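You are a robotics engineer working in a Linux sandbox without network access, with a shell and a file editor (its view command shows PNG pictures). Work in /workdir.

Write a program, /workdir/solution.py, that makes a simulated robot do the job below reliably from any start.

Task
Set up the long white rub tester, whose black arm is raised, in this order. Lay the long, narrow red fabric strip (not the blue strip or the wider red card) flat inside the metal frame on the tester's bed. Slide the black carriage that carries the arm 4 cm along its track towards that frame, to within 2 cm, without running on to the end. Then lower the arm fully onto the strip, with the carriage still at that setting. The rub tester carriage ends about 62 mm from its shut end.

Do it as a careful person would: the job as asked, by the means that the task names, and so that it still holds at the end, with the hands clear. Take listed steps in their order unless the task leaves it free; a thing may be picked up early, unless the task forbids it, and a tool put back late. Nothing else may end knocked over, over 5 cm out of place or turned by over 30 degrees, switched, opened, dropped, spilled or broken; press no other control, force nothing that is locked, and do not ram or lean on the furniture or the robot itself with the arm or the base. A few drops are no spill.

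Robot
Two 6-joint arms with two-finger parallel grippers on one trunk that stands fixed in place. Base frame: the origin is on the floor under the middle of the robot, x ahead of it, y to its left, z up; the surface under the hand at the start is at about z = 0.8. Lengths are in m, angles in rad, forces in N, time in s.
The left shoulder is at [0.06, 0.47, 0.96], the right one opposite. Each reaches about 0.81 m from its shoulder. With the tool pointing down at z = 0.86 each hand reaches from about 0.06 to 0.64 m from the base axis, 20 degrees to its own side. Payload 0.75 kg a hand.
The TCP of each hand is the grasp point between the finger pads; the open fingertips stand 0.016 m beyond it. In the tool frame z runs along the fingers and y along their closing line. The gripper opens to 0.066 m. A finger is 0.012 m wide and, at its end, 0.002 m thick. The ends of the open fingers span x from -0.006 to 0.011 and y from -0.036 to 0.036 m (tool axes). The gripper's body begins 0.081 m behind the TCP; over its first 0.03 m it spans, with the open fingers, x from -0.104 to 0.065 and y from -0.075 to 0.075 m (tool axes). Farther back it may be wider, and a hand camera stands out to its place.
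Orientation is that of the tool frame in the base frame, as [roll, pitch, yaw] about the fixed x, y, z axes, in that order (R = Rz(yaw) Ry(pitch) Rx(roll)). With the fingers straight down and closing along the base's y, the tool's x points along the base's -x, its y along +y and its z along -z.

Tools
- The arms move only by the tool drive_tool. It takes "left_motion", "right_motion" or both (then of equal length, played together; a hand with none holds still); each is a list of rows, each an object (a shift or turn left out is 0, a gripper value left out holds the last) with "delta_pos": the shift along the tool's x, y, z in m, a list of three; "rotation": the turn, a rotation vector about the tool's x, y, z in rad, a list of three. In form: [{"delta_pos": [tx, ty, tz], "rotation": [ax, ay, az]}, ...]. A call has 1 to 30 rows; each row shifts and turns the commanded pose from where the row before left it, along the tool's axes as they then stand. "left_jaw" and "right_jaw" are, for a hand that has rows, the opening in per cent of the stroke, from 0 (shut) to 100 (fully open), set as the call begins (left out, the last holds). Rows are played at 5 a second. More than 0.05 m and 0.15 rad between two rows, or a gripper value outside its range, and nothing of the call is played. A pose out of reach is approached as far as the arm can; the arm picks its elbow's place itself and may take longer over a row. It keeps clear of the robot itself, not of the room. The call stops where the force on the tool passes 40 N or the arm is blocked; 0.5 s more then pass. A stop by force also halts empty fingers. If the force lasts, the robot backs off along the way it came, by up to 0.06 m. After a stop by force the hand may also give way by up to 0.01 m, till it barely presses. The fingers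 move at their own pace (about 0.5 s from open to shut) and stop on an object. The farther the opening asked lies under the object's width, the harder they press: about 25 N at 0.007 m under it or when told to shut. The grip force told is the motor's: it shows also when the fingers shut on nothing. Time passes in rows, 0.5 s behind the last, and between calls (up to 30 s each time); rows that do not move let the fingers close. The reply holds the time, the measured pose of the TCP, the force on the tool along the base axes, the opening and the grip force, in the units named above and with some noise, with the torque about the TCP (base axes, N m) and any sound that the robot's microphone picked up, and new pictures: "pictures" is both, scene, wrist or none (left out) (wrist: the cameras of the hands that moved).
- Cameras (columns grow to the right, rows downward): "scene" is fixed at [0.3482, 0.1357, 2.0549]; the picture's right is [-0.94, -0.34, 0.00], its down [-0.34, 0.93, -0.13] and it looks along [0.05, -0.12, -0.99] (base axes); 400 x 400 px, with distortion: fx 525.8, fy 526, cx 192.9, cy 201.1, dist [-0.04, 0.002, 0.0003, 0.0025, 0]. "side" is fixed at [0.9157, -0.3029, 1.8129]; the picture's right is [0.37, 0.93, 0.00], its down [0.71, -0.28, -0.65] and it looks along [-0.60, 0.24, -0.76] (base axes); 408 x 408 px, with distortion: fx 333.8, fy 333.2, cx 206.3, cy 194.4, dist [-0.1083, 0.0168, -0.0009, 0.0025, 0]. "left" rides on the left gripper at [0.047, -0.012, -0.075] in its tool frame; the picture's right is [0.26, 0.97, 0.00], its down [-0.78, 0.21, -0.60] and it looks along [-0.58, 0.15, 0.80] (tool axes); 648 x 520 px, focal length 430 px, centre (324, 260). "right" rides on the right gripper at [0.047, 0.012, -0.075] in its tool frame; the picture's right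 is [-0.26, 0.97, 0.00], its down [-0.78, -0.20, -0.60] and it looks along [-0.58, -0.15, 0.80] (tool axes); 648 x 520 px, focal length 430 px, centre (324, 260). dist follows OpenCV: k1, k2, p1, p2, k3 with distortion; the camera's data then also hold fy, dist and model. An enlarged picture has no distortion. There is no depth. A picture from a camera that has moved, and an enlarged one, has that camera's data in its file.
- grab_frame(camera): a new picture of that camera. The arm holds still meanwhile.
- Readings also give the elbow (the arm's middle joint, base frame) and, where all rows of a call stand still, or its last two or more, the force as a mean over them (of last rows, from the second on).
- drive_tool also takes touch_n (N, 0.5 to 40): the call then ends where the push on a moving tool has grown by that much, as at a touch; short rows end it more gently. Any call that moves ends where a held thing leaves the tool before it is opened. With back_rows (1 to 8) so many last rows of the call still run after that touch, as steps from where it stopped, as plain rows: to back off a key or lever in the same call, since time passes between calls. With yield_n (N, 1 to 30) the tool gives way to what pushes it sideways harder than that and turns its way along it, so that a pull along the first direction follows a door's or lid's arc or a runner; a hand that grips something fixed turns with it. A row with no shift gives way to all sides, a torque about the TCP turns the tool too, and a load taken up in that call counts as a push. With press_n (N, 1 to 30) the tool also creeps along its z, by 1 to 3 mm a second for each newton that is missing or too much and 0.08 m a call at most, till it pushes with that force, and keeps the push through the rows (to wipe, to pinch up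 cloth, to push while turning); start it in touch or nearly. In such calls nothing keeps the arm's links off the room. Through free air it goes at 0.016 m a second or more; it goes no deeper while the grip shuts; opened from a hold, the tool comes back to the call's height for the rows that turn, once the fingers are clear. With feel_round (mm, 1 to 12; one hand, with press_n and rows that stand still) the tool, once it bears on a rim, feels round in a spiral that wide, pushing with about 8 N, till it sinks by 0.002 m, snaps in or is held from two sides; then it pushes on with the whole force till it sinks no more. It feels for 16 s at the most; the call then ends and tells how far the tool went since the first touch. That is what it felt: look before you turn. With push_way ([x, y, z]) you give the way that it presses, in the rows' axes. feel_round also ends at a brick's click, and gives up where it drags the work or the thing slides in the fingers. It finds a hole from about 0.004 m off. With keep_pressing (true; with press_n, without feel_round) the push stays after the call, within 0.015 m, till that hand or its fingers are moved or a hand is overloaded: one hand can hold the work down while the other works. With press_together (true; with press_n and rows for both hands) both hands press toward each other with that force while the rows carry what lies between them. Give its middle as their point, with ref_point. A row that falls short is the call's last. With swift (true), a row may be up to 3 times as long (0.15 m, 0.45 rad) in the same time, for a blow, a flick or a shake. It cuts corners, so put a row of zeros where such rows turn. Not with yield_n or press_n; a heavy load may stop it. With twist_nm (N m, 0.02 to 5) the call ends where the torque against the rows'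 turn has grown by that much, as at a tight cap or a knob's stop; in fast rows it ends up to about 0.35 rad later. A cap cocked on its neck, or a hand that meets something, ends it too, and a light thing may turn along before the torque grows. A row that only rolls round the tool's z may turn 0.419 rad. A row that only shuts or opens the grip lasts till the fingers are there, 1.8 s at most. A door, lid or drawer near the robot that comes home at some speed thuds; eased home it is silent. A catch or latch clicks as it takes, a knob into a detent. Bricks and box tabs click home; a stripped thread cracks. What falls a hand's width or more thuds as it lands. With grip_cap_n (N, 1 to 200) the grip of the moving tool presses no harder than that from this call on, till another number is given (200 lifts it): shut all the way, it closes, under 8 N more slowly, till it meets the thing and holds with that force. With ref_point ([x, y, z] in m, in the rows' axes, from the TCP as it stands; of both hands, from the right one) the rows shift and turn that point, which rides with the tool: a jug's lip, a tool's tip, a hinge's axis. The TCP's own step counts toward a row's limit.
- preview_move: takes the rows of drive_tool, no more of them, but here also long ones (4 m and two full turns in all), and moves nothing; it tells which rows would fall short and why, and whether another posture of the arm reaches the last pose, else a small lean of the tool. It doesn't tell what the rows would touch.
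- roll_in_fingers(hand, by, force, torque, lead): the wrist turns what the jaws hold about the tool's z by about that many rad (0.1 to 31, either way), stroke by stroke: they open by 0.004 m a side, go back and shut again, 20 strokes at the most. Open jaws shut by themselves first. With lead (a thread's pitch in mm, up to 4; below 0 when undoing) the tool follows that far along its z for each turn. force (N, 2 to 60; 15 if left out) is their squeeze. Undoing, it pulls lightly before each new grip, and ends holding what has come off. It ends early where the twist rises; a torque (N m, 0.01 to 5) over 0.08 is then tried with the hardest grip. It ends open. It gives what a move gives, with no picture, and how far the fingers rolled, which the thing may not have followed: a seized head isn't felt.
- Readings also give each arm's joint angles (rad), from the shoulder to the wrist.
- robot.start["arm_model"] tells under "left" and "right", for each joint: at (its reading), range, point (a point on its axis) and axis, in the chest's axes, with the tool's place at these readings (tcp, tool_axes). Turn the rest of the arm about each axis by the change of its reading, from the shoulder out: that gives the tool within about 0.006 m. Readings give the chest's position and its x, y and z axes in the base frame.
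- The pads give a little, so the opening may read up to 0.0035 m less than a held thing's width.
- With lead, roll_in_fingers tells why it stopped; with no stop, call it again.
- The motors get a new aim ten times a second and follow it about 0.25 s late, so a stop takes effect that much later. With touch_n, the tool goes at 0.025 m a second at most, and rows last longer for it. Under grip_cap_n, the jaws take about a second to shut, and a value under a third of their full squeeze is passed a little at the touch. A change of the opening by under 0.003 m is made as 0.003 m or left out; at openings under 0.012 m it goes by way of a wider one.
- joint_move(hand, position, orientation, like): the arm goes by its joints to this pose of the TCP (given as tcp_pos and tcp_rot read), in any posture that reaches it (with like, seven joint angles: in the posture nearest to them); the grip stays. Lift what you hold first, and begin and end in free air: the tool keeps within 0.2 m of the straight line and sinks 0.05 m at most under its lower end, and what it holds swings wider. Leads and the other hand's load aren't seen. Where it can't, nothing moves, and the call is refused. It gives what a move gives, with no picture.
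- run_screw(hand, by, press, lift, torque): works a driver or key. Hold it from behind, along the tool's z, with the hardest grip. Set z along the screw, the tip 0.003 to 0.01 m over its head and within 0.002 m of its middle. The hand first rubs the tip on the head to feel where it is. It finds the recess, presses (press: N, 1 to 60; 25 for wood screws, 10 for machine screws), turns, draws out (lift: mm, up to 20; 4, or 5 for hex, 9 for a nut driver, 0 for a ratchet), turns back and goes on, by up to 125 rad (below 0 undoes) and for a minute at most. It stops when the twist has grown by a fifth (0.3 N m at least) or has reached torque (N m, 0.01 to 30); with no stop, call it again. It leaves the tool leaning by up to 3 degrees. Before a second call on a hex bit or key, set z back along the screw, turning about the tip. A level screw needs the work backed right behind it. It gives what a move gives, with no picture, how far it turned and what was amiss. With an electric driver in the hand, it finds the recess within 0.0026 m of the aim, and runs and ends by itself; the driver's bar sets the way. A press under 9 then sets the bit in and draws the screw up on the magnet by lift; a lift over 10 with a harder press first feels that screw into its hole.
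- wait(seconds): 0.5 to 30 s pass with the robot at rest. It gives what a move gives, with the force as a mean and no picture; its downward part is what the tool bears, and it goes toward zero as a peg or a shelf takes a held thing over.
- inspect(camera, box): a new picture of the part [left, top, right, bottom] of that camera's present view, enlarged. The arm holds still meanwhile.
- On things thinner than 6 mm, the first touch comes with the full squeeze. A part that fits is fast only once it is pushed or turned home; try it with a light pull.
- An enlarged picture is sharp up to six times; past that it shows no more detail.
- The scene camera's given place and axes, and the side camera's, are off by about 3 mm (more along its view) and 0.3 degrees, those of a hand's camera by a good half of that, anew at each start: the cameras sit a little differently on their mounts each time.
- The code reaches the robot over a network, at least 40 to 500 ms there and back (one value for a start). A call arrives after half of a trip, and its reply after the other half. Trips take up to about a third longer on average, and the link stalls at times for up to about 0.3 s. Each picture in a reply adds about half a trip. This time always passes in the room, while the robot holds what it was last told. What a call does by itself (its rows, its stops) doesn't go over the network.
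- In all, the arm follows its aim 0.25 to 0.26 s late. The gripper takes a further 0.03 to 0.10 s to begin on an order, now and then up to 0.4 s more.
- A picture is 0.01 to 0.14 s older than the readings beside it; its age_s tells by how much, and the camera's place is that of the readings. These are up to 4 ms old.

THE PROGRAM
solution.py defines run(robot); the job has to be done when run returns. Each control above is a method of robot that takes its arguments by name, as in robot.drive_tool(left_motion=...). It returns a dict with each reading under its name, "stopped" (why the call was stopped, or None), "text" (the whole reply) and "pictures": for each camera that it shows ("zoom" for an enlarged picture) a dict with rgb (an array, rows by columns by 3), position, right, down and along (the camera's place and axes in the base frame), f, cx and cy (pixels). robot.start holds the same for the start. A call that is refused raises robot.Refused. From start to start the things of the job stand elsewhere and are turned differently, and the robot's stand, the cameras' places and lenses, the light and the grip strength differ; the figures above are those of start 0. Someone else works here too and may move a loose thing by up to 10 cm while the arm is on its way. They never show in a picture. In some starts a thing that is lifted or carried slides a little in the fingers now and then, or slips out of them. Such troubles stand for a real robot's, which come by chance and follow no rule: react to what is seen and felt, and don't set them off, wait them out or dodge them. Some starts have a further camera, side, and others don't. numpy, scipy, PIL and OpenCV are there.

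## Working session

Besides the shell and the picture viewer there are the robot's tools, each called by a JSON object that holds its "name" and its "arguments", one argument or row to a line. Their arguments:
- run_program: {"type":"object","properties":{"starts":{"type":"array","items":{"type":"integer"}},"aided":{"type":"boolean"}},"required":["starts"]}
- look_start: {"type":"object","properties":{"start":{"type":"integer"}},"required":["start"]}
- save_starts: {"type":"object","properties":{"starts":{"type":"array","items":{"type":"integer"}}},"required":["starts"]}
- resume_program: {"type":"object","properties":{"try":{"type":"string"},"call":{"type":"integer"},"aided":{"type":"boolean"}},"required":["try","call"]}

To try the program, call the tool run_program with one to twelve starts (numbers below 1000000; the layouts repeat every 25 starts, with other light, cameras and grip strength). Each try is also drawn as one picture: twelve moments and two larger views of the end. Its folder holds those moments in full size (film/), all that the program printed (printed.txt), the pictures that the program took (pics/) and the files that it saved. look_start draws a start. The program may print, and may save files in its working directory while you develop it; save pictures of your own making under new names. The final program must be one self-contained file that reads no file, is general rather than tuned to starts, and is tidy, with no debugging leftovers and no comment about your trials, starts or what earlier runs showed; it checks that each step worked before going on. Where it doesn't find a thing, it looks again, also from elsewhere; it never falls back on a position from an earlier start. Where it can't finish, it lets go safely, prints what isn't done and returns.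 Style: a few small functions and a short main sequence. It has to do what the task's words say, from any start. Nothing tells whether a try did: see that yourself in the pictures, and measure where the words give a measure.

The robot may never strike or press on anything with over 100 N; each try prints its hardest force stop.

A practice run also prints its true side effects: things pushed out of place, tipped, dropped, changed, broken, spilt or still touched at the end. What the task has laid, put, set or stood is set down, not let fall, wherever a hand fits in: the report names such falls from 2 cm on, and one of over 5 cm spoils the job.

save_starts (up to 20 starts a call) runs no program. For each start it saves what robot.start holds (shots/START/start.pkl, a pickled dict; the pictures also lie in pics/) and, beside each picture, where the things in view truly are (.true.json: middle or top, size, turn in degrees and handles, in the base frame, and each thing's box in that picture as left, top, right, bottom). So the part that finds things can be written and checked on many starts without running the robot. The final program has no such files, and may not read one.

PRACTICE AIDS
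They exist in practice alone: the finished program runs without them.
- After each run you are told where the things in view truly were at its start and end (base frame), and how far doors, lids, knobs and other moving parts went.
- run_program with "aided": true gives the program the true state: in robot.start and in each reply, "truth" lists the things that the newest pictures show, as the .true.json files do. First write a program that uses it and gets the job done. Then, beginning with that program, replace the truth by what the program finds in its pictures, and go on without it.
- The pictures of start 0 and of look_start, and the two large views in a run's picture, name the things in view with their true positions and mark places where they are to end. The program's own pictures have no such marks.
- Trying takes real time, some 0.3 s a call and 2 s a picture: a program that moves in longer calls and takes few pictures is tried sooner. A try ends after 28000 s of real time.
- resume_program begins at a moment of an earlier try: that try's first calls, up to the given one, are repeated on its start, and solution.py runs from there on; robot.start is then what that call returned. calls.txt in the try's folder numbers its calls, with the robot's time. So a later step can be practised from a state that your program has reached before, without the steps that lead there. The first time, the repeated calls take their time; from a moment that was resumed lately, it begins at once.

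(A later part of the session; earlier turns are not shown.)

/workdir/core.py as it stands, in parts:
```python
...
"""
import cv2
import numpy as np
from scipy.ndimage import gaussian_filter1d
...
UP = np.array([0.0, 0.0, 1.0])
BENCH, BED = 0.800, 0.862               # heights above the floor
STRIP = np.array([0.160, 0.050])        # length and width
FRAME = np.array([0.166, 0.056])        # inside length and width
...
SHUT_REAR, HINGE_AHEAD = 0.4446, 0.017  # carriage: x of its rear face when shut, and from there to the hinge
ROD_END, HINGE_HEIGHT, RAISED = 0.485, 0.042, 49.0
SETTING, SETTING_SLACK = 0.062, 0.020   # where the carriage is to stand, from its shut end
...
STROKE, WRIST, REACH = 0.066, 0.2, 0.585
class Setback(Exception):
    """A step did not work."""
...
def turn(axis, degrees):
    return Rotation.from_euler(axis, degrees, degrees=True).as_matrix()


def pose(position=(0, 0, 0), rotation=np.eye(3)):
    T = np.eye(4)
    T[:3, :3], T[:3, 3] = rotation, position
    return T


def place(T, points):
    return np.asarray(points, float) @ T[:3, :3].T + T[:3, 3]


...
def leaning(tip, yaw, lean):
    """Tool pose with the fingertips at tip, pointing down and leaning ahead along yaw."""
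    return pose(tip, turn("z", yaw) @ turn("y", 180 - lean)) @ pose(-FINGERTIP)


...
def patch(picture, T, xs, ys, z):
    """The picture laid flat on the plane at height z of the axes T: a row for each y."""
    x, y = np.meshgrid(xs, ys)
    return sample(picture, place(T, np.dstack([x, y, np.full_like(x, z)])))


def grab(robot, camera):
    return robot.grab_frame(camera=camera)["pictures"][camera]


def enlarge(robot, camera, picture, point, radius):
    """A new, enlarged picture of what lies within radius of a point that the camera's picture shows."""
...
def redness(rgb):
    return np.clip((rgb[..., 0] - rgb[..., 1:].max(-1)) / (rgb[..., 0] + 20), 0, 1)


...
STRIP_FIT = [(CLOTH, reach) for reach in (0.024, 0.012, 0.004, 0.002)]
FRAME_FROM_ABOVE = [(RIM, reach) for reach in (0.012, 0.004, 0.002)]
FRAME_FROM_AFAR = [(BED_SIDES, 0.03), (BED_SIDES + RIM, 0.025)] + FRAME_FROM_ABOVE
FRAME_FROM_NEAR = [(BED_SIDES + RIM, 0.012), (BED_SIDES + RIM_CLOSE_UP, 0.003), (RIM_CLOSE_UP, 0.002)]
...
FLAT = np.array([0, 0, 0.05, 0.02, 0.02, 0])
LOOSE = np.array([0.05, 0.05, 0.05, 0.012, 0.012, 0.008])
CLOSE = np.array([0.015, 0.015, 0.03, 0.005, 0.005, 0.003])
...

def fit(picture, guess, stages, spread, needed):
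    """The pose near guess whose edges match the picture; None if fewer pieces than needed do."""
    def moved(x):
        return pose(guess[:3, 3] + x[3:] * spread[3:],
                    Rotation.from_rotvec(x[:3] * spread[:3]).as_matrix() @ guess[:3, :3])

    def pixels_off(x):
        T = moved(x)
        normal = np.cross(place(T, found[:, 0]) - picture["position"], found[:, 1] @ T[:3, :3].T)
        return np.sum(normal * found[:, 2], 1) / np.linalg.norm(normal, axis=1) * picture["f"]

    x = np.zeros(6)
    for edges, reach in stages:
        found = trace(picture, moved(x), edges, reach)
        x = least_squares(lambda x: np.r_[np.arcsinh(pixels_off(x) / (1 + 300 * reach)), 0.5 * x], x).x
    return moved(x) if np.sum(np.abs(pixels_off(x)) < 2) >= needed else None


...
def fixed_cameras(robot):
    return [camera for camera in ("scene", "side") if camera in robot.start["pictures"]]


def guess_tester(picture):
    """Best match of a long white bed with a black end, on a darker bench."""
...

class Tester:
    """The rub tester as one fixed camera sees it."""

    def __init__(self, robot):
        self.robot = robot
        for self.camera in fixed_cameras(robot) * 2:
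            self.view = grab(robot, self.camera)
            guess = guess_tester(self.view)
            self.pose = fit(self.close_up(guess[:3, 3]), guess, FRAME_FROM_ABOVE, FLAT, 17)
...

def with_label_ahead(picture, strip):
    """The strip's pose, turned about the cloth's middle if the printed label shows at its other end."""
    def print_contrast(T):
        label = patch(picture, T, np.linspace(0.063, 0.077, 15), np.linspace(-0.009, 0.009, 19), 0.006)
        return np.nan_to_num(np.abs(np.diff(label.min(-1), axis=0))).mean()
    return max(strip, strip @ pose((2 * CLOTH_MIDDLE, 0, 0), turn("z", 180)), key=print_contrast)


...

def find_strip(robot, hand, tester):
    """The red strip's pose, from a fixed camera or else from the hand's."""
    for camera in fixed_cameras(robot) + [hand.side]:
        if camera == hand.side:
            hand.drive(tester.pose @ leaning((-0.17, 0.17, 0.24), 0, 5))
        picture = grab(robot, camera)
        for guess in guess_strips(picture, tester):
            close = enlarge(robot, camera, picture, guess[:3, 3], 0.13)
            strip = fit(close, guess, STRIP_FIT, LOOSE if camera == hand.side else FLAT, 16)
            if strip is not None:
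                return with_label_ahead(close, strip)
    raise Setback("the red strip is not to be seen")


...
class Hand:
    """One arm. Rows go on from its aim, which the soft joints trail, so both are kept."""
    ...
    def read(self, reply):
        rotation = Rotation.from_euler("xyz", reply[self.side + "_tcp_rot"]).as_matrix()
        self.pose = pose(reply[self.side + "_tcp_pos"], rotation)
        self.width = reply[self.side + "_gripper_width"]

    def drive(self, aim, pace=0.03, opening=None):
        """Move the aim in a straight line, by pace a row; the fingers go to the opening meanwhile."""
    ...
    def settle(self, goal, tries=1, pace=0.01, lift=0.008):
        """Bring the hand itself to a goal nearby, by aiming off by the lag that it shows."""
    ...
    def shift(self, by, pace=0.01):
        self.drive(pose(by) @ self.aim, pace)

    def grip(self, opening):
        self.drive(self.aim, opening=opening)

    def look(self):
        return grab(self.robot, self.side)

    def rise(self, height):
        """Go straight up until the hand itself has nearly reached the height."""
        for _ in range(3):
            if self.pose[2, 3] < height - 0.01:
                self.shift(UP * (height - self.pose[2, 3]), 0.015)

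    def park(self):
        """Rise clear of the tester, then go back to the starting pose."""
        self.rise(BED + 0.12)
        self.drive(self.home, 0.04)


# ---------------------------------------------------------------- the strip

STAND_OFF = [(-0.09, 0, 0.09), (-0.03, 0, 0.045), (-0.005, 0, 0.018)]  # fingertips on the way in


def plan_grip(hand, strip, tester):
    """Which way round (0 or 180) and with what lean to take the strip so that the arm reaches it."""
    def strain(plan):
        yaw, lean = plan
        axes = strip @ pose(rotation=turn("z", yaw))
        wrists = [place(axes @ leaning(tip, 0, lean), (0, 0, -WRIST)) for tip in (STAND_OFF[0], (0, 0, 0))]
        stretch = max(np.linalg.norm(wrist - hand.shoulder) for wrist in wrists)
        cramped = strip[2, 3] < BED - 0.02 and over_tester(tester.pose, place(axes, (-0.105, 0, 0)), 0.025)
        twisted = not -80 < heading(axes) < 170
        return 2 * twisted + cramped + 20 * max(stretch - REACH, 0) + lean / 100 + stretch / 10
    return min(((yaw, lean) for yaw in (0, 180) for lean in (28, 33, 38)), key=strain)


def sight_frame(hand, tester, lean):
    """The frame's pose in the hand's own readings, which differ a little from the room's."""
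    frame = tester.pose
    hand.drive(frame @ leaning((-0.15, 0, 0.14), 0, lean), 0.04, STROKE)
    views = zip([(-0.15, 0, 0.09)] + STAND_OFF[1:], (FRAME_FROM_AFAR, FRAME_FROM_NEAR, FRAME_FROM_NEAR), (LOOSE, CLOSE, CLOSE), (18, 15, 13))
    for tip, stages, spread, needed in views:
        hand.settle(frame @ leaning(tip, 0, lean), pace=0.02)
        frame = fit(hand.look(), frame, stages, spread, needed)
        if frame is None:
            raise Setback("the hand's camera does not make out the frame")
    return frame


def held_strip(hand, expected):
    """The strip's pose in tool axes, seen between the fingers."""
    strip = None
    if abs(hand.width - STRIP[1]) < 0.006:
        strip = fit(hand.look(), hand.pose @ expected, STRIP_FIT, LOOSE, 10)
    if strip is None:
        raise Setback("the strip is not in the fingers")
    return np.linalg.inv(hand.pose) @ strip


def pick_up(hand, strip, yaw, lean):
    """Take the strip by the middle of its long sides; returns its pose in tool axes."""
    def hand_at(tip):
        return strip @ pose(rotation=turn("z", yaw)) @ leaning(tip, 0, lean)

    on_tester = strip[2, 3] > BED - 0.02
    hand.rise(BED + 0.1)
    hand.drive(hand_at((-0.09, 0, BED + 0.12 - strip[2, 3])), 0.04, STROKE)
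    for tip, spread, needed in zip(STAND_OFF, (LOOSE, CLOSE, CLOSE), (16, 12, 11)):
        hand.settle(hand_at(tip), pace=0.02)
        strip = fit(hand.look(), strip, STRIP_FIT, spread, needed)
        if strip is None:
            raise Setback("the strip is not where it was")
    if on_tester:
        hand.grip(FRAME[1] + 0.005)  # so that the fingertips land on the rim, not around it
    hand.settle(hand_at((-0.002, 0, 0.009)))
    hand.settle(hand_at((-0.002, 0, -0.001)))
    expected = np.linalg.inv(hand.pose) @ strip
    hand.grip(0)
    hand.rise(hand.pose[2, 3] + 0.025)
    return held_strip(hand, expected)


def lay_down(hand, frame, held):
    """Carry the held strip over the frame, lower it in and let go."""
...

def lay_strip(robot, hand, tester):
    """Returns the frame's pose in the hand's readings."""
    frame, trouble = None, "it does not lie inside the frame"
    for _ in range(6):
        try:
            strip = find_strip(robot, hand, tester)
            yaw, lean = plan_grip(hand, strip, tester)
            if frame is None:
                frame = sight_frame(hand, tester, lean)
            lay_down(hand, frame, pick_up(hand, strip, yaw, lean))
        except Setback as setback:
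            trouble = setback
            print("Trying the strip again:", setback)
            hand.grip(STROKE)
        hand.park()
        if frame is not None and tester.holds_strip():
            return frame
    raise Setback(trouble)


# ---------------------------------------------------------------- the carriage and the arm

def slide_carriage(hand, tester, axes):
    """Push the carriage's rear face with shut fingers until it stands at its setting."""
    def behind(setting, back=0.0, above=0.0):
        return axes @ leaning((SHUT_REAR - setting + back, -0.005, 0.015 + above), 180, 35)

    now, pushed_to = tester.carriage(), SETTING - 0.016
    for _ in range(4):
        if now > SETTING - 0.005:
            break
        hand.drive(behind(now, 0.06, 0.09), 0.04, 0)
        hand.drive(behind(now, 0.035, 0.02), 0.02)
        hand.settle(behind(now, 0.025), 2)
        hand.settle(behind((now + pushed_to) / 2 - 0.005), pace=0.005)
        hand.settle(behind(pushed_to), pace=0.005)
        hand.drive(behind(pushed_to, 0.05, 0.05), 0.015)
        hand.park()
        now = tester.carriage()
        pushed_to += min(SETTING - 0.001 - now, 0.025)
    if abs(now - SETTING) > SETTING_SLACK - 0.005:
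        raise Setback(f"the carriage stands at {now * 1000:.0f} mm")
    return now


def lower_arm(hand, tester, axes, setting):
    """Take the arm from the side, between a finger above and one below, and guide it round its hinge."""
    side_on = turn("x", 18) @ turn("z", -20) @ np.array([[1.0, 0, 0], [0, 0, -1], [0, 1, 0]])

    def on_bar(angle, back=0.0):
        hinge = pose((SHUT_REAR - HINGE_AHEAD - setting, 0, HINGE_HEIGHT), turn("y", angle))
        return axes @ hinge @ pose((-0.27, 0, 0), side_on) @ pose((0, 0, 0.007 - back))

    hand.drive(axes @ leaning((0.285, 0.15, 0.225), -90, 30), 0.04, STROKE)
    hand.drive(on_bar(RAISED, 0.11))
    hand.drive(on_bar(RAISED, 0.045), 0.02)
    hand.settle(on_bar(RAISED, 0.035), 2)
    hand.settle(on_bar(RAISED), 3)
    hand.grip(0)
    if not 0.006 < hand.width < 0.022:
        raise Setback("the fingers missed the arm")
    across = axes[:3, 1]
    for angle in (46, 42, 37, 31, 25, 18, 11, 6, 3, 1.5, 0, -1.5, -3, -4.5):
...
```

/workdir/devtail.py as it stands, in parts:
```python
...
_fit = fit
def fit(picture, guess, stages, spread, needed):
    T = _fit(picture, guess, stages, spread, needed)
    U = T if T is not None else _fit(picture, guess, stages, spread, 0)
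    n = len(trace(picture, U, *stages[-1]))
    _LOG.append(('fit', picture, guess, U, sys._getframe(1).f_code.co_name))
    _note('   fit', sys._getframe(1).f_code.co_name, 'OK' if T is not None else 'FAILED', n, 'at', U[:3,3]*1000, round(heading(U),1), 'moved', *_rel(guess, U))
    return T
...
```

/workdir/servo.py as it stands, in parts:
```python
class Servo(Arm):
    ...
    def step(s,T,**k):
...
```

```bash
cd /workdir && python3 place_err.py 017 | sed 's/array//g'; for n in 3 8 9 10; do echo "== $n"; grep -E "MISPL|FAILED|holds_strip OK|find_strip" runs/017_start$n/notes.txt | grep -v "holds_strip FAILED" | cut -c1-110; done; grep -n "def pick_up" -A28 core.py | grep -n "grip(0)"
```

```text
017_start10 flip 0 est [5.6 0.6 9.9] true [ 4.  1. 10.] 1 hand then [([ 0.7, -0.7, -5.8]), ([ 0.5, -0.3, -7. ])] w [0.0551] after [5. 0. 2.] 1 seen [ 5.5 -0.4]
017_start10 flip 0 est [ 0.3  5.4 11.5] true [ 0.  5. 11.] 0 hand then [([-0.5, -0.7, -7.7]), ([-0.5, -0.8, -8. ])] w [0.0551] after [-1.  4.  2.] 5 seen [-0.6  3.8]
017_start10 flip 0 est [ 1.5 -8.7 12.8] true [ 1. -8. 14.] 0 hand then [([ -2.6,  -0.4, -10. ]), ([ -2.8,  -0.7, -10. ])] w [0.0551] after [-2. -9.  2.] 5 seen [-1.4 -9.3]
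017_start10 flip 0 est [-0.3  0.2  5.8] true [-1.  0.  6.] 0 hand then [([-0.1,  0.3, -6.6]), ([-0. ,  0.1, -6.5])] w [0.0502] after [-1.  0.  0.] 0 seen [-1.2  0.1]
017_start3 flip 1 est [ 4.8 -0.3 10.1] true [ 5.  0. 10.] 1 hand then [([ 1.5, -0.6, -6.4]), ([ 1.6, -0.5, -6.4])] w [0.0552] after [ 7. -1.  2.] 1 seen [ 6.3 -1.3]
017_start3 flip 1 est [ 1.   5.5 12.1] true [ 1.  6. 12.] 1 hand then [([-0. , -0.8, -8.5]), ([-0. , -0.7, -8.4])] w [0.0552] after [1. 4. 2.] 5 seen [1.2 4.2]
017_start3 flip 1 est [-0.7 -8.6 10.1] true [-1. -9. 11.] 1 hand then [([ 0.8, -0.8, -6.3]), ([ 1.1, -0.8, -6.4])] w [0.0552] after [ 0. -9.  2.] 5 seen [-0.6 -9. ]
017_start3 flip 1 est [ 0.3 -0.1  6.1] true [0. 0. 7.] 1 hand then [([ 0.4,  0.9, -6.4]), ([ 0.4,  0.7, -6.4])] w [0.0498] after [1. 1. 0.] 0 seen [1.  1.1]
017_start8 flip 0 est [5.6 1.5 7.8] true [4. 1. 9.] 0 hand then [([ 1. , -0.3, -6. ]), ([ 1.1, -1. , -6.1])] w [0.0514] after [5. 1. 2.] 1 seen [5.2 0.3]
017_start8 flip 0 est [ 0.   5.2 11.3] true [-1.  5. 12.] 0 hand then [([ 0.2, -2. , -6.3]), ([ 0.1, -1.6, -8. ])] w [0.0551] after [-1.  3.  2.] 5 seen [-1.   2.4]
017_start9 flip 0 est [-12.8   3.7   9.1] true [-14.   3.   9.] 1 hand then [([ 1.2, -0.5, -5.3]), ([ 1.4, -0.4, -5.1])] w [0.0552] after [-12.   2.   4.] 0 seen [-13.1   3.1]
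== 3
   fit find_strip OK 24 at [ 386.9 -201.7  800. ] 15.5 moved [1.1 1.7 0. ] [ 0.   0.  -0.3]
MISPLACE 0.006 0 0
   fit holds_strip OK 24 at [ 541.4 -136.7  862. ] -89.9 moved [1.3 6.3 0. ] [0.  0.  0.1]
   fit find_strip OK 24 at [ 541.3 -116.7  862. ] 90.1 moved [1.3 1.3 0. ] [0.  0.  0.1]
MISPLACE 0 0.005 0
   fit holds_strip OK 24 at [ 536.  -141.8  862. ] -90.1 moved [-4.2  1.2  0. ] [ 0.   0.  -0.1]
   fit find_strip OK 24 at [ 536.  -121.8  862. ] 89.9 moved [1.  1.2 0. ] [ 0.   0.  -0.1]
MISPLACE 0 -0.008 0
   fit holds_strip OK 24 at [ 549.1 -143.6  862. ] -90.3 moved [ 9.  -0.6  0. ] [ 0.   0.  -0.4]
   fit find_strip OK 24 at [ 549.2 -123.5  862. ] 89.7 moved [0.2 0.5 0. ] [ 0.   0.  -0.3]
   fit holds_strip OK 24 at [ 539. -142.  862.] -90.2 moved [-1.1  1.   0. ] [ 0.   0.  -0.2]
== 8
   fit find_strip OK 24 at [365.  -52.5 800. ] 45.8 moved [-0.5 -1.1  0. ] [0.  0.  0.8]
MISPLACE 0.006 0 0
   fit holds_strip OK 24 at [ 555.1 -124.3  862. ] 89.4 moved [-0.3  5.2  0. ] [ 0.   0.  -0.4]
   fit holds_strip OK 24 at [ 554.9 -144.3  862. ] -90.6 moved [ -0.5 -14.8   0. ] [ 0.   0.  -0.4]
   fit find_strip OK 24 at [ 555.1 -124.2  862. ] 89.3 moved [-1.1 -1.2  0. ] [0.  0.  0.3]
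MISPLACE 0 0.005 0
   fit holds_strip OK 24 at [ 553.  -130.5  862. ] 89.7 moved [-2.4 -1.   0. ] [ 0.  0. -0.]
== 9
   fit find_strip OK 24 at [ 406.6 -162.5  800. ] 133.0 moved [-0.3  2.1  0. ] [ 0.   0.  -0.2]
MISPLACE -0.012 0.004 -4
   fit holds_strip OK 24 at [ 551.  -154.3  862. ] 85.7 moved [ -3.1 -13.1   0. ] [ 0.   0.  -4.2]
   fit find_strip OK 24 at [ 551.  -154.3  862. ] 85.7 moved [1.  1.6 0. ] [ 0.   0.  -0.9]
MISPLACE 0 -0.065 0
   fit find_strip OK 24 at [ 607.8 -148.6  862. ] 90.0 moved [0.8 1.4 0. ] [ 0.  0. -0.]
   fit pick_up FAILED 15 at [ 606.6 -144.1  864.1] 89.1 moved [-1.2  4.6  2.1] [-0.1  3.8 -0.9]
   fit find_strip OK 24 at [ 607.8 -148.6  862. ] 90.0 moved [0.8 1.4 0. ] [ 0.  0. -0.]
   fit pick_up FAILED 15 at [ 606.6 -143.6  864.2] 89.1 moved [-1.2  5.   2.2] [-0.3  3.7 -0.9]
   fit find_strip OK 24 at [ 607.8 -148.7  862. ] 90.0 moved [0.8 1.3 0. ] [ 0.  0. -0.]
   fit pick_up FAILED 15 at [ 606.9 -143.6  864.2] 89.1 moved [-0.9  5.1  2.2] [-0.3  3.5 -0.9]
   fit find_strip OK 24 at [ 607.8 -148.7  862. ] 90.0 moved [0.8 1.3 0. ] [ 0.  0. -0.]
   fit pick_up FAILED 15 at [ 607.  -144.   864.6] 89.1 moved [-0.8  4.7  2.6] [-0.2  3.8 -0.9]
== 10
   fit find_strip OK 24 at [ 380.1 -150.8  800. ] 179.9 moved [1.1 0.2 0. ] [ 0.   0.  -0.1]
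   fit pick_up FAILED 0 at [ 401.9 -134.8  802.9] 4.9 moved [0. 0. 0.] [0. 0. 0.]
   fit find_strip OK 24 at [ 402.1 -213.9  800. ] 172.6 moved [0.5 0.  0. ] [ 0.   0.  -0.1]
MISPLACE 0.006 0 0
   fit holds_strip OK 24 at [ 550.8 -132.3  862. ] 90.2 moved [0.4 5.5 0. ] [0.  0.  0.2]
   fit holds_strip OK 24 at [ 550.9 -152.3  862. ] -89.7 moved [  0.6 -14.4   0. ] [0.  0.  0.3]
   fit find_strip OK 24 at [ 550.8 -132.4  862. ] 90.3 moved [ 0.8 -0.4  0. ] [0.  0.  0.3]
MISPLACE 0 0.005 0
   fit holds_strip OK 24 at [ 546.6 -138.5  862. ] 90.0 moved [-3.8 -0.6  0. ] [0. 0. 0.]
   fit find_strip OK 24 at [ 546.6 -138.5  862. ] 90.0 moved [ 0.6 -0.5  0. ] [0. 0. 0.]
MISPLACE 0 -0.008 0
   fit holds_strip OK 24 at [ 559.6 -139.2  862. ] 90.3 moved [ 9.3 -1.4  0. ] [0.  0.  0.3]
   fit find_strip OK 24 at [ 559.7 -139.2  862. ] 90.3 moved [1.  0.7 0. ] [ 0.   0.  -0.6]
   fit holds_strip OK 24 at [ 550.3 -139.   862. ] 90.1 moved [-0.1 -1.2  0. ] [0.  0.  0.1]
19:435-    hand.grip(0)
```

```bash
cd /workdir && grep -n " l lower_arm" runs/016_start2/notes.txt | cut -c1-150; cat > solution.py <<'EOF'
def run(robot):
    def arm():
        r = robot.grab_frame(camera="scene"); t = r["truth"]; t = t["things"] if isinstance(t, dict) else t
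        print([x["now"] for x in t if "now" in x], r["left_tcp_pos"])
    arm()
    robot.drive_tool(left_motion=[{"delta_pos": [0, 0, 0]}] * 5, left_jaw=100); arm()
    robot.wait(seconds=3); arm()
EOF
```

```text
65:67 l lower_arm 510 t 103.1 [ 399.  145. 1104.] miss [-2.4  1.3 -4.7] [0.9 0.1 0.2] F [-8. 12. -6.] w 65.5 
66:68 l lower_arm 511 t 107.0 [ 459.   98. 1101.] miss [-1.  -1.1  2.2] [ 0.3 -0.1  0.2] F [ 1. -3.  8.] w 65.5 
67:69 l lower_arm 512 t 108.9 [ 517.   69. 1105.] miss [-2.3  2.2 -4.6] [0.5 0.4 0.4] F [-13.  11.  -1.] w 65.5 
68:70 l lower_arm 513 t 110.4 [ 526.   64. 1106.] miss [-0.3 -2.   0.4] [ 0.3  0.1 -0.2] F [-12.  12.  -1.] w 65.5 
69:71 l lower_arm 513 t 111.7 [ 526.   64. 1106.] miss [ 0.2 -1.5  0.6] [ 0.4  0.  -0.3] F [-6.  5.  1.] w 65.5 
70:72 l lower_arm 514 t 113.6 [ 557.   49. 1108.] miss [-0.6  0.  -1.3] [ 0.2 -0.3  0.1] F [-13.  12.  -1.] w 65.5 
71:73 l lower_arm 515 t 115.2 [ 560.   50. 1112.] miss [-2.6 -1.3 -5.5] [ 0.3  0.4 -0.3] F [-11.   8.  -0.] w 10.8 
72:74 l lower_arm 525 t 117.0 [ 557.   38. 1099.] miss [0.  1.6 4.3] [-1.9  0.5  0.4] F [-17.  15.   1.] w 10.8 
73:75 l lower_arm 525 t 118.9 [ 557.   25. 1085.] miss [ -0.7  -2.3 -12.6] [ 2.3  0.7 -0.4] F [-16.  13.  -1.] w 10.6 
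74:76 l lower_arm 525 t 120.6 [ 556.   10. 1066.] miss [-0.2 -0.5 -9.1] [ 1.1  0.8 -0.1] F [-19.  20.  -1.] w 10.8 
76:78 l lower_arm 525 t 122.9 [ 556.  -13. 1043.] miss [-0.2  0.1 -5.6] [-0.1  1.  -0.2] F [-20.  20.   0.] w 10.6 
77:79 l lower_arm 525 t 125.0 [ 556.  -27. 1017.] miss [-0.1  0.9 -5.5] [ 0.   0.8 -0.1] F [-16.  19.  -0.] w 10.6 
79:81 l lower_arm 525 t 127.6 [556. -39. 986.] miss [ 0.   1.8 -5.4] [-0.1  0.9  0.1] F [-16.  20.   0.] w 10.6 
80:82 l lower_arm 525 t 129.9 [556. -47. 954.] miss [ 0.1  0.1 -7.7] [0.2 0.9 0.2] F [-13.  15.   0.] w 10.8 
82:84 l lower_arm 525 t 132.1 [556. -51. 930.] miss [ 0.3  1.8 -6.7] [-0.2  0.8  0.2] F [-17.  22.  -0.] w 10.6 
83:85 l lower_arm 525 t 133.7 [556. -52. 916.] miss [ 0.2  1.  -6.7] [-0.1  0.8  0.2] F [-18.  24.  -0.] w 10.8 
84:86 l lower_arm 525 t 135.2 [557. -52. 909.] miss [ 0.   0.6 -8.1] [0.1 0.8 0.1] F [-18.  26.  -0.] w 10.8 
85:87 l lower_arm 525 t 136.7 [557. -52. 902.] miss [ 0.1 -1.  -6.6] [-0.3  0.8  0.1] F [-14.  18.   0.] w 10.8 
86:88 l lower_arm 525 t 138.2 [557. -52. 895.] miss [ 0.1 -1.   0.6] [-1.2  0.6  0.2] F [-16.  21.   0.] w 11.0 
87:89 l lower_arm 525 t 139.7 [557. -52. 888.] miss [ 0.3 -1.1  7.5] [-0.6  0.1  0.5] F [-18.  24.   3.] w 12.2 
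88:90 l lower_arm 529 t 141.0 [557. -53. 907.] miss [ -0.6   1.1 -14.4] [ 1.5  0.6 -0.1] F [-3.  6.  2.] w 39.9 
89:91 l lower_arm 530 t 142.2 [557. -53. 899.] miss [-0.1  0.8 -5.2] [1.1 0.3 0.1] F [-1.  3. -1.] w 40.1 
90:92 l lower_arm 530 t 143.5 [557. -53. 899.] miss [-0.2  0.8 -5.3] [0.7 0.6 0.1] F [ 5. -7. -6.] w 40.1 
91:93 l lower_arm 530 t 144.8 [557. -53. 899.] miss [-0.2  0.8 -4.9] [1.1 0.5 0.2] F [-2.  4. -5.] w 40.1 
92:94 l lower_arm 530 t 146.1 [557. -53. 899.] miss [ 0.  -0.4 -3.4] [ 0.9  0.4 -0.3] F [  6. -12.  -7.] w 40.1 
93:95 l lower_arm 532 t 148.2 [533. -56. 942.] miss [  1.4   1.9 -31.5] [ 2.5  1.2 -0.1] F [ 13. -18.  -8.] w 40.1 
94:96 l lower_arm 532 t 150.3 [508. -56. 955.] miss [  2.7   1.6 -30.2] [ 2.5  1.1 -0.1] F [ 14. -20.  -7.] w 40.1 
95:97 l lower_arm 533 t 152.4 [ 448.  -56. 1035.] miss [  2.1  -1.2 -25.4] [ 2.3  0.6 -0.1] F [ 11. -20.  -4.] w 40.1 
96:98 l lower_arm 534 t 156.9 [ 399.  145. 1104.] miss [  2.9  -5.4 -12.3] [ 1.7  0.2 -0.2] F [ 12. -17.   7.] w 40.1 
```

{"name": "resume_program", "arguments": {
  "try": "016_start2",
  "call": 78,
  "aided": true
}}

```text
start 2: the program crashed; ended at 123 s after 1 calls; force stops 0; side effects: crock arm is still touched; picture: runs/018_start2/film.png
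truly, at the start (base frame, m): rub specimen middle [0.377, -0.124, 0.803], turned 62.0 degrees; rub tester bed top [0.55, -0.135, 0.862], turned -90.0 degrees; rub tester carriage middle [0.558, 0.271, 0.878], slid to 0.0216 (shut 0.0, open 0.102); rub tester arm middle [0.55, 0.132, 1.066], turned to 49.2 degrees (shut -1.0, open 50.0)
truly, at the end (base frame, m): rub specimen middle [0.55, -0.137, 0.865], turned 90.0 degrees; rub tester bed top [0.55, -0.135, 0.862], turned -90.0 degrees; rub tester carriage middle [0.558, 0.231, 0.878], slid to 0.0619 (shut 0.0, open 0.102); rub tester arm middle [0.55, 0.047, 1.013], turned to 30.4 degrees (shut -1.0, open 50.0); rub tester crank middle [0.647, 0.086, 1.008], turned to 103.0 degrees (shut 0.0, open 360.0); rub tester middle [0.578, 0.057, 0.895], turned -90.0 degrees; shoulder pad middle [0.69, 0.063, 0.806]; shoulder pad middle [0.69, -0.127, 0.806]; needle detector sense dial middle [0.859, -0.062, 0.872], turned to 0.0 degrees (shut 0.0, open 60.0); rub specimen middle [0.418, 0.2, 0.803], turned 90.0 degrees; brass eyelet middle [0.65, -0.28, 0.802], turned 90.0 degrees; shade card middle [0.68, 0.26, 0.802], turned -90.0 degrees; needle detector power switch middle [0.867, 0.143, 0.867], turned to -7.0 degrees (shut -7.0, open 7.0); brass eyelet middle [0.68, -0.325, 0.802], turned 90.0 degrees; brass eyelet middle [0.65, -0.37, 0.802], turned 90.0 degrees
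truly, parts that move: rub tester carriage slides from 0 (shut) to 102 (open) mm: 21.6 at the start, 21.6 to 62.8 on the way, 61.9 at the end; rub tester arm turns from -1 (shut) to 50 (open) degrees: 49.2 at the start, 30.4 to 49.2 on the way, 30.4 at the end; eyelet press ram slides from 0 (shut) to 42 (open) mm: -0 at the start, -0 to -0 on the way, -0 at the end; rub tester crank turns from 0 (shut) to 360 (open) degrees: 55.1 at the start, 55.1 to 104.2 on the way, 103 at the end; needle detector sense dial turns from 0 (shut) to 60 (open) degrees: 0 at the start, 0 to 0 on the way, 0 at the end; colour meter read button slides from 0 (shut) to 3 (open) mm: -0 at the start, -0 to -0 on the way, -0 at the end; colour meter power switch turns from -7 (shut) to 7 (open) degrees: -7 at the start, -7 to -7 on the way, -7 at the end; needle detector power switch turns from -7 (shut) to 7 (open) degrees: -7 at the start, -7 to -7 on the way, -7 at the end
Traceback (most recent call last):
  File "solution.py", line 5, in run
    arm()
    ~~~^^
  File "solution.py", line 4, in arm
    print([x["now"] for x in t if "now" in x], r["left_tcp_pos"])
                                               ~^^^^^^^^^^^^^^^^
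KeyError: 'left_tcp_pos'
```

```bash
cd /workdir && cat > solution.py <<'EOF'
def run(robot):
    def arm():
        r = robot.grab_frame(camera="scene"); t = r["truth"]; t = t["things"] if isinstance(t, dict) else t
        print([x["now"] for x in t if x["name"] in ("rub tester arm", "rub tester carriage")])
    arm()
    r = robot.drive_tool(left_motion=[{"delta_pos": [0, 0, 0]}] * 5, left_jaw=100); arm(); print(r["left_tcp_pos"])
    robot.wait(seconds=3); arm()
EOF
```

```text
(no output)
```

{"name": "resume_program", "arguments": {
  "try": "016_start2",
  "call": 78,
  "aided": true
}}

```text
start 2: the program ran to its end; ended at 129 s after 5 calls; force stops 0; side effects: crock arm is still touched; picture: runs/019_start2/film.png
truly, at the start (base frame, m): rub specimen middle [0.377, -0.124, 0.803], turned 62.0 degrees; rub tester bed top [0.55, -0.135, 0.862], turned -90.0 degrees; rub tester carriage middle [0.558, 0.271, 0.878], slid to 0.0216 (shut 0.0, open 0.102); rub tester arm middle [0.55, 0.132, 1.066], turned to 49.2 degrees (shut -1.0, open 50.0)
truly, at the end (base frame, m): rub specimen middle [0.55, -0.137, 0.865], turned 90.0 degrees; rub tester bed top [0.55, -0.135, 0.862], turned -90.0 degrees; rub tester carriage middle [0.558, 0.234, 0.878], slid to 0.0586 (shut 0.0, open 0.102); rub tester arm middle [0.55, 0.041, 0.995], turned to 25.2 degrees (shut -1.0, open 50.0); rub tester crank middle [0.647, 0.085, 1.008], turned to 100.0 degrees (shut 0.0, open 360.0); rub tester middle [0.578, 0.057, 0.895], turned -90.0 degrees; shoulder pad middle [0.69, 0.063, 0.806]; shoulder pad middle [0.69, -0.127, 0.806]; needle detector sense dial middle [0.859, -0.062, 0.872], turned to 0.0 degrees (shut 0.0, open 60.0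); rub specimen middle [0.418, 0.2, 0.803], turned 90.0 degrees; brass eyelet middle [0.65, -0.28, 0.802], turned 90.0 degrees; shade card middle [0.68, 0.26, 0.802], turned -90.0 degrees; needle detector power switch middle [0.867, 0.143, 0.867], turned to -7.0 degrees (shut -7.0, open 7.0); brass eyelet middle [0.68, -0.325, 0.802], turned 90.0 degrees; brass eyelet middle [0.65, -0.37, 0.802], turned 90.0 degrees
truly, parts that move: rub tester carriage slides from 0 (shut) to 102 (open) mm: 21.6 at the start, 21.6 to 61.8 on the way, 58.6 at the end; rub tester arm turns from -1 (shut) to 50 (open) degrees: 49.2 at the start, 25.2 to 49.2 on the way, 25.2 at the end; rub tester crank turns from 0 (shut) to 360 (open) degrees: 102.9 at the start, 100 to 103 on the way, 100 at the end; needle detector sense dial turns from 0 (shut) to 60 (open) degrees: 0 at the start, 0 to 0 on the way, 0 at the end; needle detector power switch turns from -7 (shut) to 7 (open) degrees: -7 at the start, -7 to -7 on the way, -7 at the end
[0.0618, 30.4]
[0.0583, 25.2]
[0.5589, -0.0119, 1.0394]
[0.0586, 25.2]
```

```bash
cd /workdir && cp core.py core_v2.py && python3 - <<'EOF'
s=open('core.py').read()
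def rep(a,b):
    global s
    assert s.count(a)==1,(s.count(a),a)
    s=s.replace(a,b)
def between(a,b,new):
    global s
    i=s.index(a); j=s.index(b,i) if b else len(s); s=s[:i]+new+s[j:]
rep('import cv2\n','from contextlib import suppress\nfrom itertools import cycle, islice\n\nimport cv2\n')
rep('''def fit(picture, guess, stages, spread, needed):
    """The pose near guess whose edges match the picture; None if fewer pieces than needed do."""''',
'''def fit(picture, guess, stages, spread):
    """The pose near guess whose edges match the picture; None unless both long sides and an end do."""''')
rep('''    return moved(x) if np.sum(np.abs(pixels_off(x)) < 2) >= needed else None
''','''    along = np.sign(found[np.abs(pixels_off(x)) < 2, 1, 0])
    return moved(x) if all(np.sum(along == way) >= 3 for way in (-1, 0, 1)) else None
''')
between('class Tester:','def with_label_ahead','''def read_rod(picture, tester):
    """The carriage's distance from its shut end, from the length of shiny rod behind it; None if unseen."""
    xs = np.arange(ROD_END + 0.012, 0.32, -0.001)
    light = patch(picture, tester, xs, np.arange(-0.042, -0.022, 0.0005), 0.009).mean(-1)
    row = light[:, 20:45].mean(1).argmax()
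    rod = light[max(row - 3, 0):row + 4].max(0)
    plate, shine = np.median(light[:, :5]), np.median(rod[20:45])
    lit = rod > 0.6 * plate + 0.4 * shine
    end = lit.argmax()
    hidden = np.convolve(lit[end:], np.ones(10), "valid") == 0
    if not (shine > 1.3 * plate and 4 < end < 20 and hidden.any()):
        return None
    rear = ROD_END - 0.001 * hidden.argmax()
    x, _, z = place(np.linalg.inv(tester), picture["position"])
    return SHUT_REAR - rear + max(rear - x, 0) * 0.016 / z  # a camera ahead of it sees less of the rod


class Tester:
    """The rub tester as a fixed camera sees it."""

    def __init__(self, robot):
        self.robot, self.cameras = robot, cycle(fixed_cameras(robot))
        self.find()

    def find(self):
        """Go on to the next camera that shows the frame."""
        for self.camera in islice(self.cameras, 4):
            self.view = grab(self.robot, self.camera)
            guess = guess_tester(self.view)
            self.pose = fit(self.close_up(guess[:3, 3]), guess, FRAME_FROM_ABOVE, FLAT)
            if self.pose is not None:
                return
        raise Setback("the tester's frame is not to be seen")

    def close_up(self, point):
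        return enlarge(self.robot, self.camera, self.view, point, 0.13)

    def carriage(self):
        for _ in range(3):
            setting = read_rod(self.close_up(place(self.pose, (0.4, -0.03, 0))), self.pose)
            if setting is not None:
                return setting
            self.find()
        raise Setback("the carriage is not to be seen")

    def holds_strip(self, clearance):
        """Whether the red strip's corners lie inside the frame, by this much from its ends and sides."""
        picture = self.close_up(self.pose[:3, 3])
        corners = [(x * STRIP[0] / 2, y * STRIP[1] / 2, 0) for x in (-1, 1) for y in (-1, 1)]
        for yaw in (0, 180):
            strip = fit(picture, self.pose @ pose(rotation=turn("z", yaw)), STRIP_FIT[1:], FLAT)
            if strip is not None:
                seen = place(np.linalg.inv(self.pose) @ with_label_ahead(picture, strip), corners)
                return np.all(np.abs(seen[:, :2]) < FRAME / 2 - clearance)
        return False

    def arm_is_down(self):
        """Whether the black arm lies along the red strip, as far as its middle."""
        picture = self.close_up(self.pose[:3, 3])
        bar = patch(picture, self.pose, np.linspace(-0.005, 0.05, 20), np.linspace(-0.003, 0.003, 3), 0.047)
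        return np.mean((redness(bar) < 0.2) & (bar.max(-1) < 140)) > 0.7


''')
rep('np.linspace(-0.009, 0.009, 19), 0.006)','np.linspace(-0.012, 0.012, 25), 0.006)')
rep('LOOSE if camera == hand.side else FLAT, 16)','LOOSE if camera == hand.side else FLAT)')
between('    def park(self):','# ---------------------------------------------------------------- the strip','''    def park(self):
        """Rise clear of the tester, then go back to the starting pose."""
        self.rise(BED + 0.12)
        self.drive(self.home, 0.04)

    def let_go(self):
        """Open the fingers; a strip between them is first lowered until it rests."""
        while abs(self.width - STRIP[1]) < 0.004 and self.pose[2, 3] - self.aim[2, 3] < 0.015 and self.aim[2, 3] > BENCH:
            self.shift(-0.01 * UP, 0.005)
        self.grip(STROKE)


def insist(times, hand, step, *arguments):
    """Do a step. After each setback the hand lets go and clears away, and the step begins anew."""
    for attempt in range(times):
        try:
            return step(hand, *arguments)
        except (Setback, hand.robot.Refused) as setback:
            for clear_away in (hand.let_go, hand.park):
                with suppress(Setback, hand.robot.Refused):
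                    clear_away()
            if attempt == times - 1:
                raise Setback(setback)
            print(f"Beginning {step.__name__} again: {setback}")


''')
between('def sight_frame','def held_strip','''def sight_frame(hand, tester):
    """The frame's pose in the hand's own readings, which differ a little from the room's."""
    frame = tester.pose
    hand.drive(frame @ leaning((-0.15, 0, 0.14), 0, LEANS[0]), 0.04, STROKE)
    for tip, stages, spread in [((-0.15, 0, 0.09), FRAME_FROM_AFAR, LOOSE),
                                (STAND_OFF[1], FRAME_FROM_NEAR, CLOSE), (STAND_OFF[2], FRAME_FROM_NEAR, CLOSE)]:
        hand.settle(frame @ leaning(tip, 0, LEANS[0]), pace=0.02)
        frame = fit(hand.look(), frame, stages, spread)
        if frame is None:
            raise Setback("the hand's camera does not make out the frame")
    hand.park()
    return frame


''')
rep('for lean in (28, 33, 38))','for lean in LEANS)')
rep('# fingertips on the way in\n','# fingertips on the way in\nLEANS = (28, 33, 38)\n')
rep('STRIP_FIT, LOOSE, 10)','STRIP_FIT, LOOSE)')
rep('''    for tip, spread, needed in zip(STAND_OFF, (LOOSE, CLOSE, CLOSE), (16, 12, 11)):''','''    for tip, spread in zip(STAND_OFF, (LOOSE, CLOSE, CLOSE)):''')
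rep('STRIP_FIT, spread, needed)','STRIP_FIT, spread)')
rep('''    hand.rise(BED + 0.1)
''','')
rep('def find_strip(robot, hand, tester):','def find_strip(hand, tester):')
rep('''    for camera in fixed_cameras(robot) + [hand.side]:''','''    robot = hand.robot
    for camera in fixed_cameras(robot) + [hand.side]:''')
between('def lay_strip','# ---------------------------------------------------------------- the carriage','''def lay_strip(hand, tester, frame):
    strip = find_strip(hand, tester)
    lay_down(hand, frame, pick_up(hand, strip, *plan_grip(hand, strip, tester)))
    hand.park()
    if not tester.holds_strip(SURELY_INSIDE):
        raise Setback("the strip may be resting on the frame's rim")


''')
rep('LEANS = (28, 33, 38)\n','LEANS = (28, 33, 38)\nSURELY_INSIDE = np.array([0.0008, 0.0014])  # a strip that rests on the rim can seem this far from it\n')
between('def slide_carriage',None,'''def slide_carriage(hand, tester, axes):
    """Push the carriage's rear face with shut fingers: short at first, then by what is seen to be missing."""
    def behind(setting, back=0.0, above=0.0):
        return axes @ leaning((SHUT_REAR - setting + back, -0.005, 0.015 + above), 180, 35)

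    now, push_to = tester.carriage(), SETTING - 0.016
    for _ in range(4):
        if now > SETTING - 0.004:
            break
        hand.drive(behind(now, 0.06, 0.09), 0.04, 0)
        hand.drive(behind(now, 0.035, 0.02), 0.02)
        hand.settle(behind(now, 0.025), 2)
        hand.settle(behind((now + push_to) / 2 - 0.005), pace=0.005)
        hand.settle(behind(push_to), pace=0.005)
        hand.drive(behind(push_to, 0.05, 0.05), 0.015)
        hand.park()
        now = tester.carriage()
        push_to += min(SETTING - now, 0.025)
    if abs(now - SETTING) > SETTING_SLACK - 0.005:
        raise Setback(f"the carriage stands at {now * 1000:.0f} mm")


def on_bar(axes, setting, angle, back=0.0):
    """Tool pose that holds the arm from the side, with one finger above it and one below."""
    hinge = pose((SHUT_REAR - HINGE_AHEAD - setting, 0, HINGE_HEIGHT), turn("y", angle))
    side_on = turn("x", 18) @ turn("z", -20) @ turn("x", 90)
    return axes @ hinge @ pose((-0.27, 0, 0), side_on) @ pose((0, 0, 0.007 - back))


def guide_down(hand, tester, axes, setting):
    """Lead the held arm round its hinge until it rests, keeping the carriage at its setting."""
    across = axes[:3, 1]
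    for angle in (46, 42, 37, 31, 25, 18, 11, 6, 3, 1.5, 0, -1.5, -3, -4.5):
        goal = on_bar(axes, setting, angle)
        goal[:3, 3] += across * (across @ (hand.pose[:3, 3] - goal[:3, 3]))  # the hinge allows no sideways move
        height = hand.pose[2, 3]
        with suppress(Setback):
            hand.settle(goal, pace=0.006, lift=0.02)
            if angle in (25, 11):
                setting += np.clip(SETTING - tester.carriage(), -0.008, 0.008)
        rests = angle < 3 and height - hand.pose[2, 3] < 0.002 and hand.pose[2, 3] > goal[2, 3] + 0.003
        if rests or hand.width < 0.004:
            return


def withdraw(hand, axes):
    """Open the fingers, keep them clear above and below the arm, and draw them out sideways."""
    resting, across = hand.pose, axes[:3, 1]
    hand.drive(pose(UP * 0.012) @ resting, opening=0.044)
    hand.settle(pose(UP * 0.004) @ resting, 4, lift=0.035)
    hand.shift(0.05 * across + 0.024 * UP, 0.006)
    hand.shift(0.06 * across + 0.08 * UP, 0.02)


def lower_arm(hand, tester, axes):
    setting = tester.carriage()
    beside = axes @ leaning((0.285, 0.15, 0.225), -90, 30)  # by way of here the wrist stays within its range
    if not tester.arm_is_down():
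        hand.drive(beside, 0.04, STROKE)
        hand.drive(on_bar(axes, setting, RAISED, 0.11))
        hand.drive(on_bar(axes, setting, RAISED, 0.045), 0.02)
        hand.settle(on_bar(axes, setting, RAISED, 0.035), 2)
        hand.settle(on_bar(axes, setting, RAISED), 3)
        hand.grip(0)
        if 0.006 < hand.width < 0.022:
            guide_down(hand, tester, axes, setting)
        withdraw(hand, axes)
        hand.drive(beside, 0.04)
        hand.park()
    if not tester.arm_is_down():
        raise Setback("the arm is still raised")


def run(robot):
    left, right = Hand(robot, "left"), Hand(robot, "right")
    to_do = ["lay the strip in the frame", "slide the carriage", "lower the arm"]
    try:
        tester = Tester(robot)
        frame = insist(3, right, sight_frame, tester)
        insist(10, right, lay_strip, tester, frame)
        to_do.pop(0)
        axes = pose(np.r_[0.6 * frame[:2, 3] + 0.4 * tester.pose[:2, 3], BED], tester.pose[:3, :3])
        insist(2, left, slide_carriage, tester, axes)
        to_do.pop(0)
        insist(3, left, lower_arm, tester, axes)
        to_do.pop(0)
        setting = tester.carriage()
        if abs(setting - SETTING) > SETTING_SLACK:
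            to_do.append("keep the carriage at its setting")
        if not tester.holds_strip(-0.001):
            to_do.append("keep the strip in the frame")
        print(f"Not done: {', '.join(to_do)}." if to_do else "Done.", f"The carriage stands at {setting * 1000:.0f} mm.")
    except (Setback, robot.Refused) as setback:
        print(f"Not done: {', '.join(to_do) or 'the final check'} ({setback}).")
''')
open('core.py','w').write(s)
d=open('devtail.py').read()
i=d.index('def fit('); j=d.index('    n = len(trace')
d=d[:i]+'''def fit(picture, guess, stages, spread):
    T = _fit(picture, guess, stages, spread)
    U = T if T is not None else guess
'''+d[j:]
open('devtail.py','w').write(d)
EOF
python3 -c "
import core as C,numpy as np
print(np.round(C.turn('x',90)))"; cat core.py devtail.py > solution.py; python3 -c "import solution"
```

```text
[[ 1.  0.  0.]
 [ 0.  0. -1.]
 [ 0.  1.  0.]]
```

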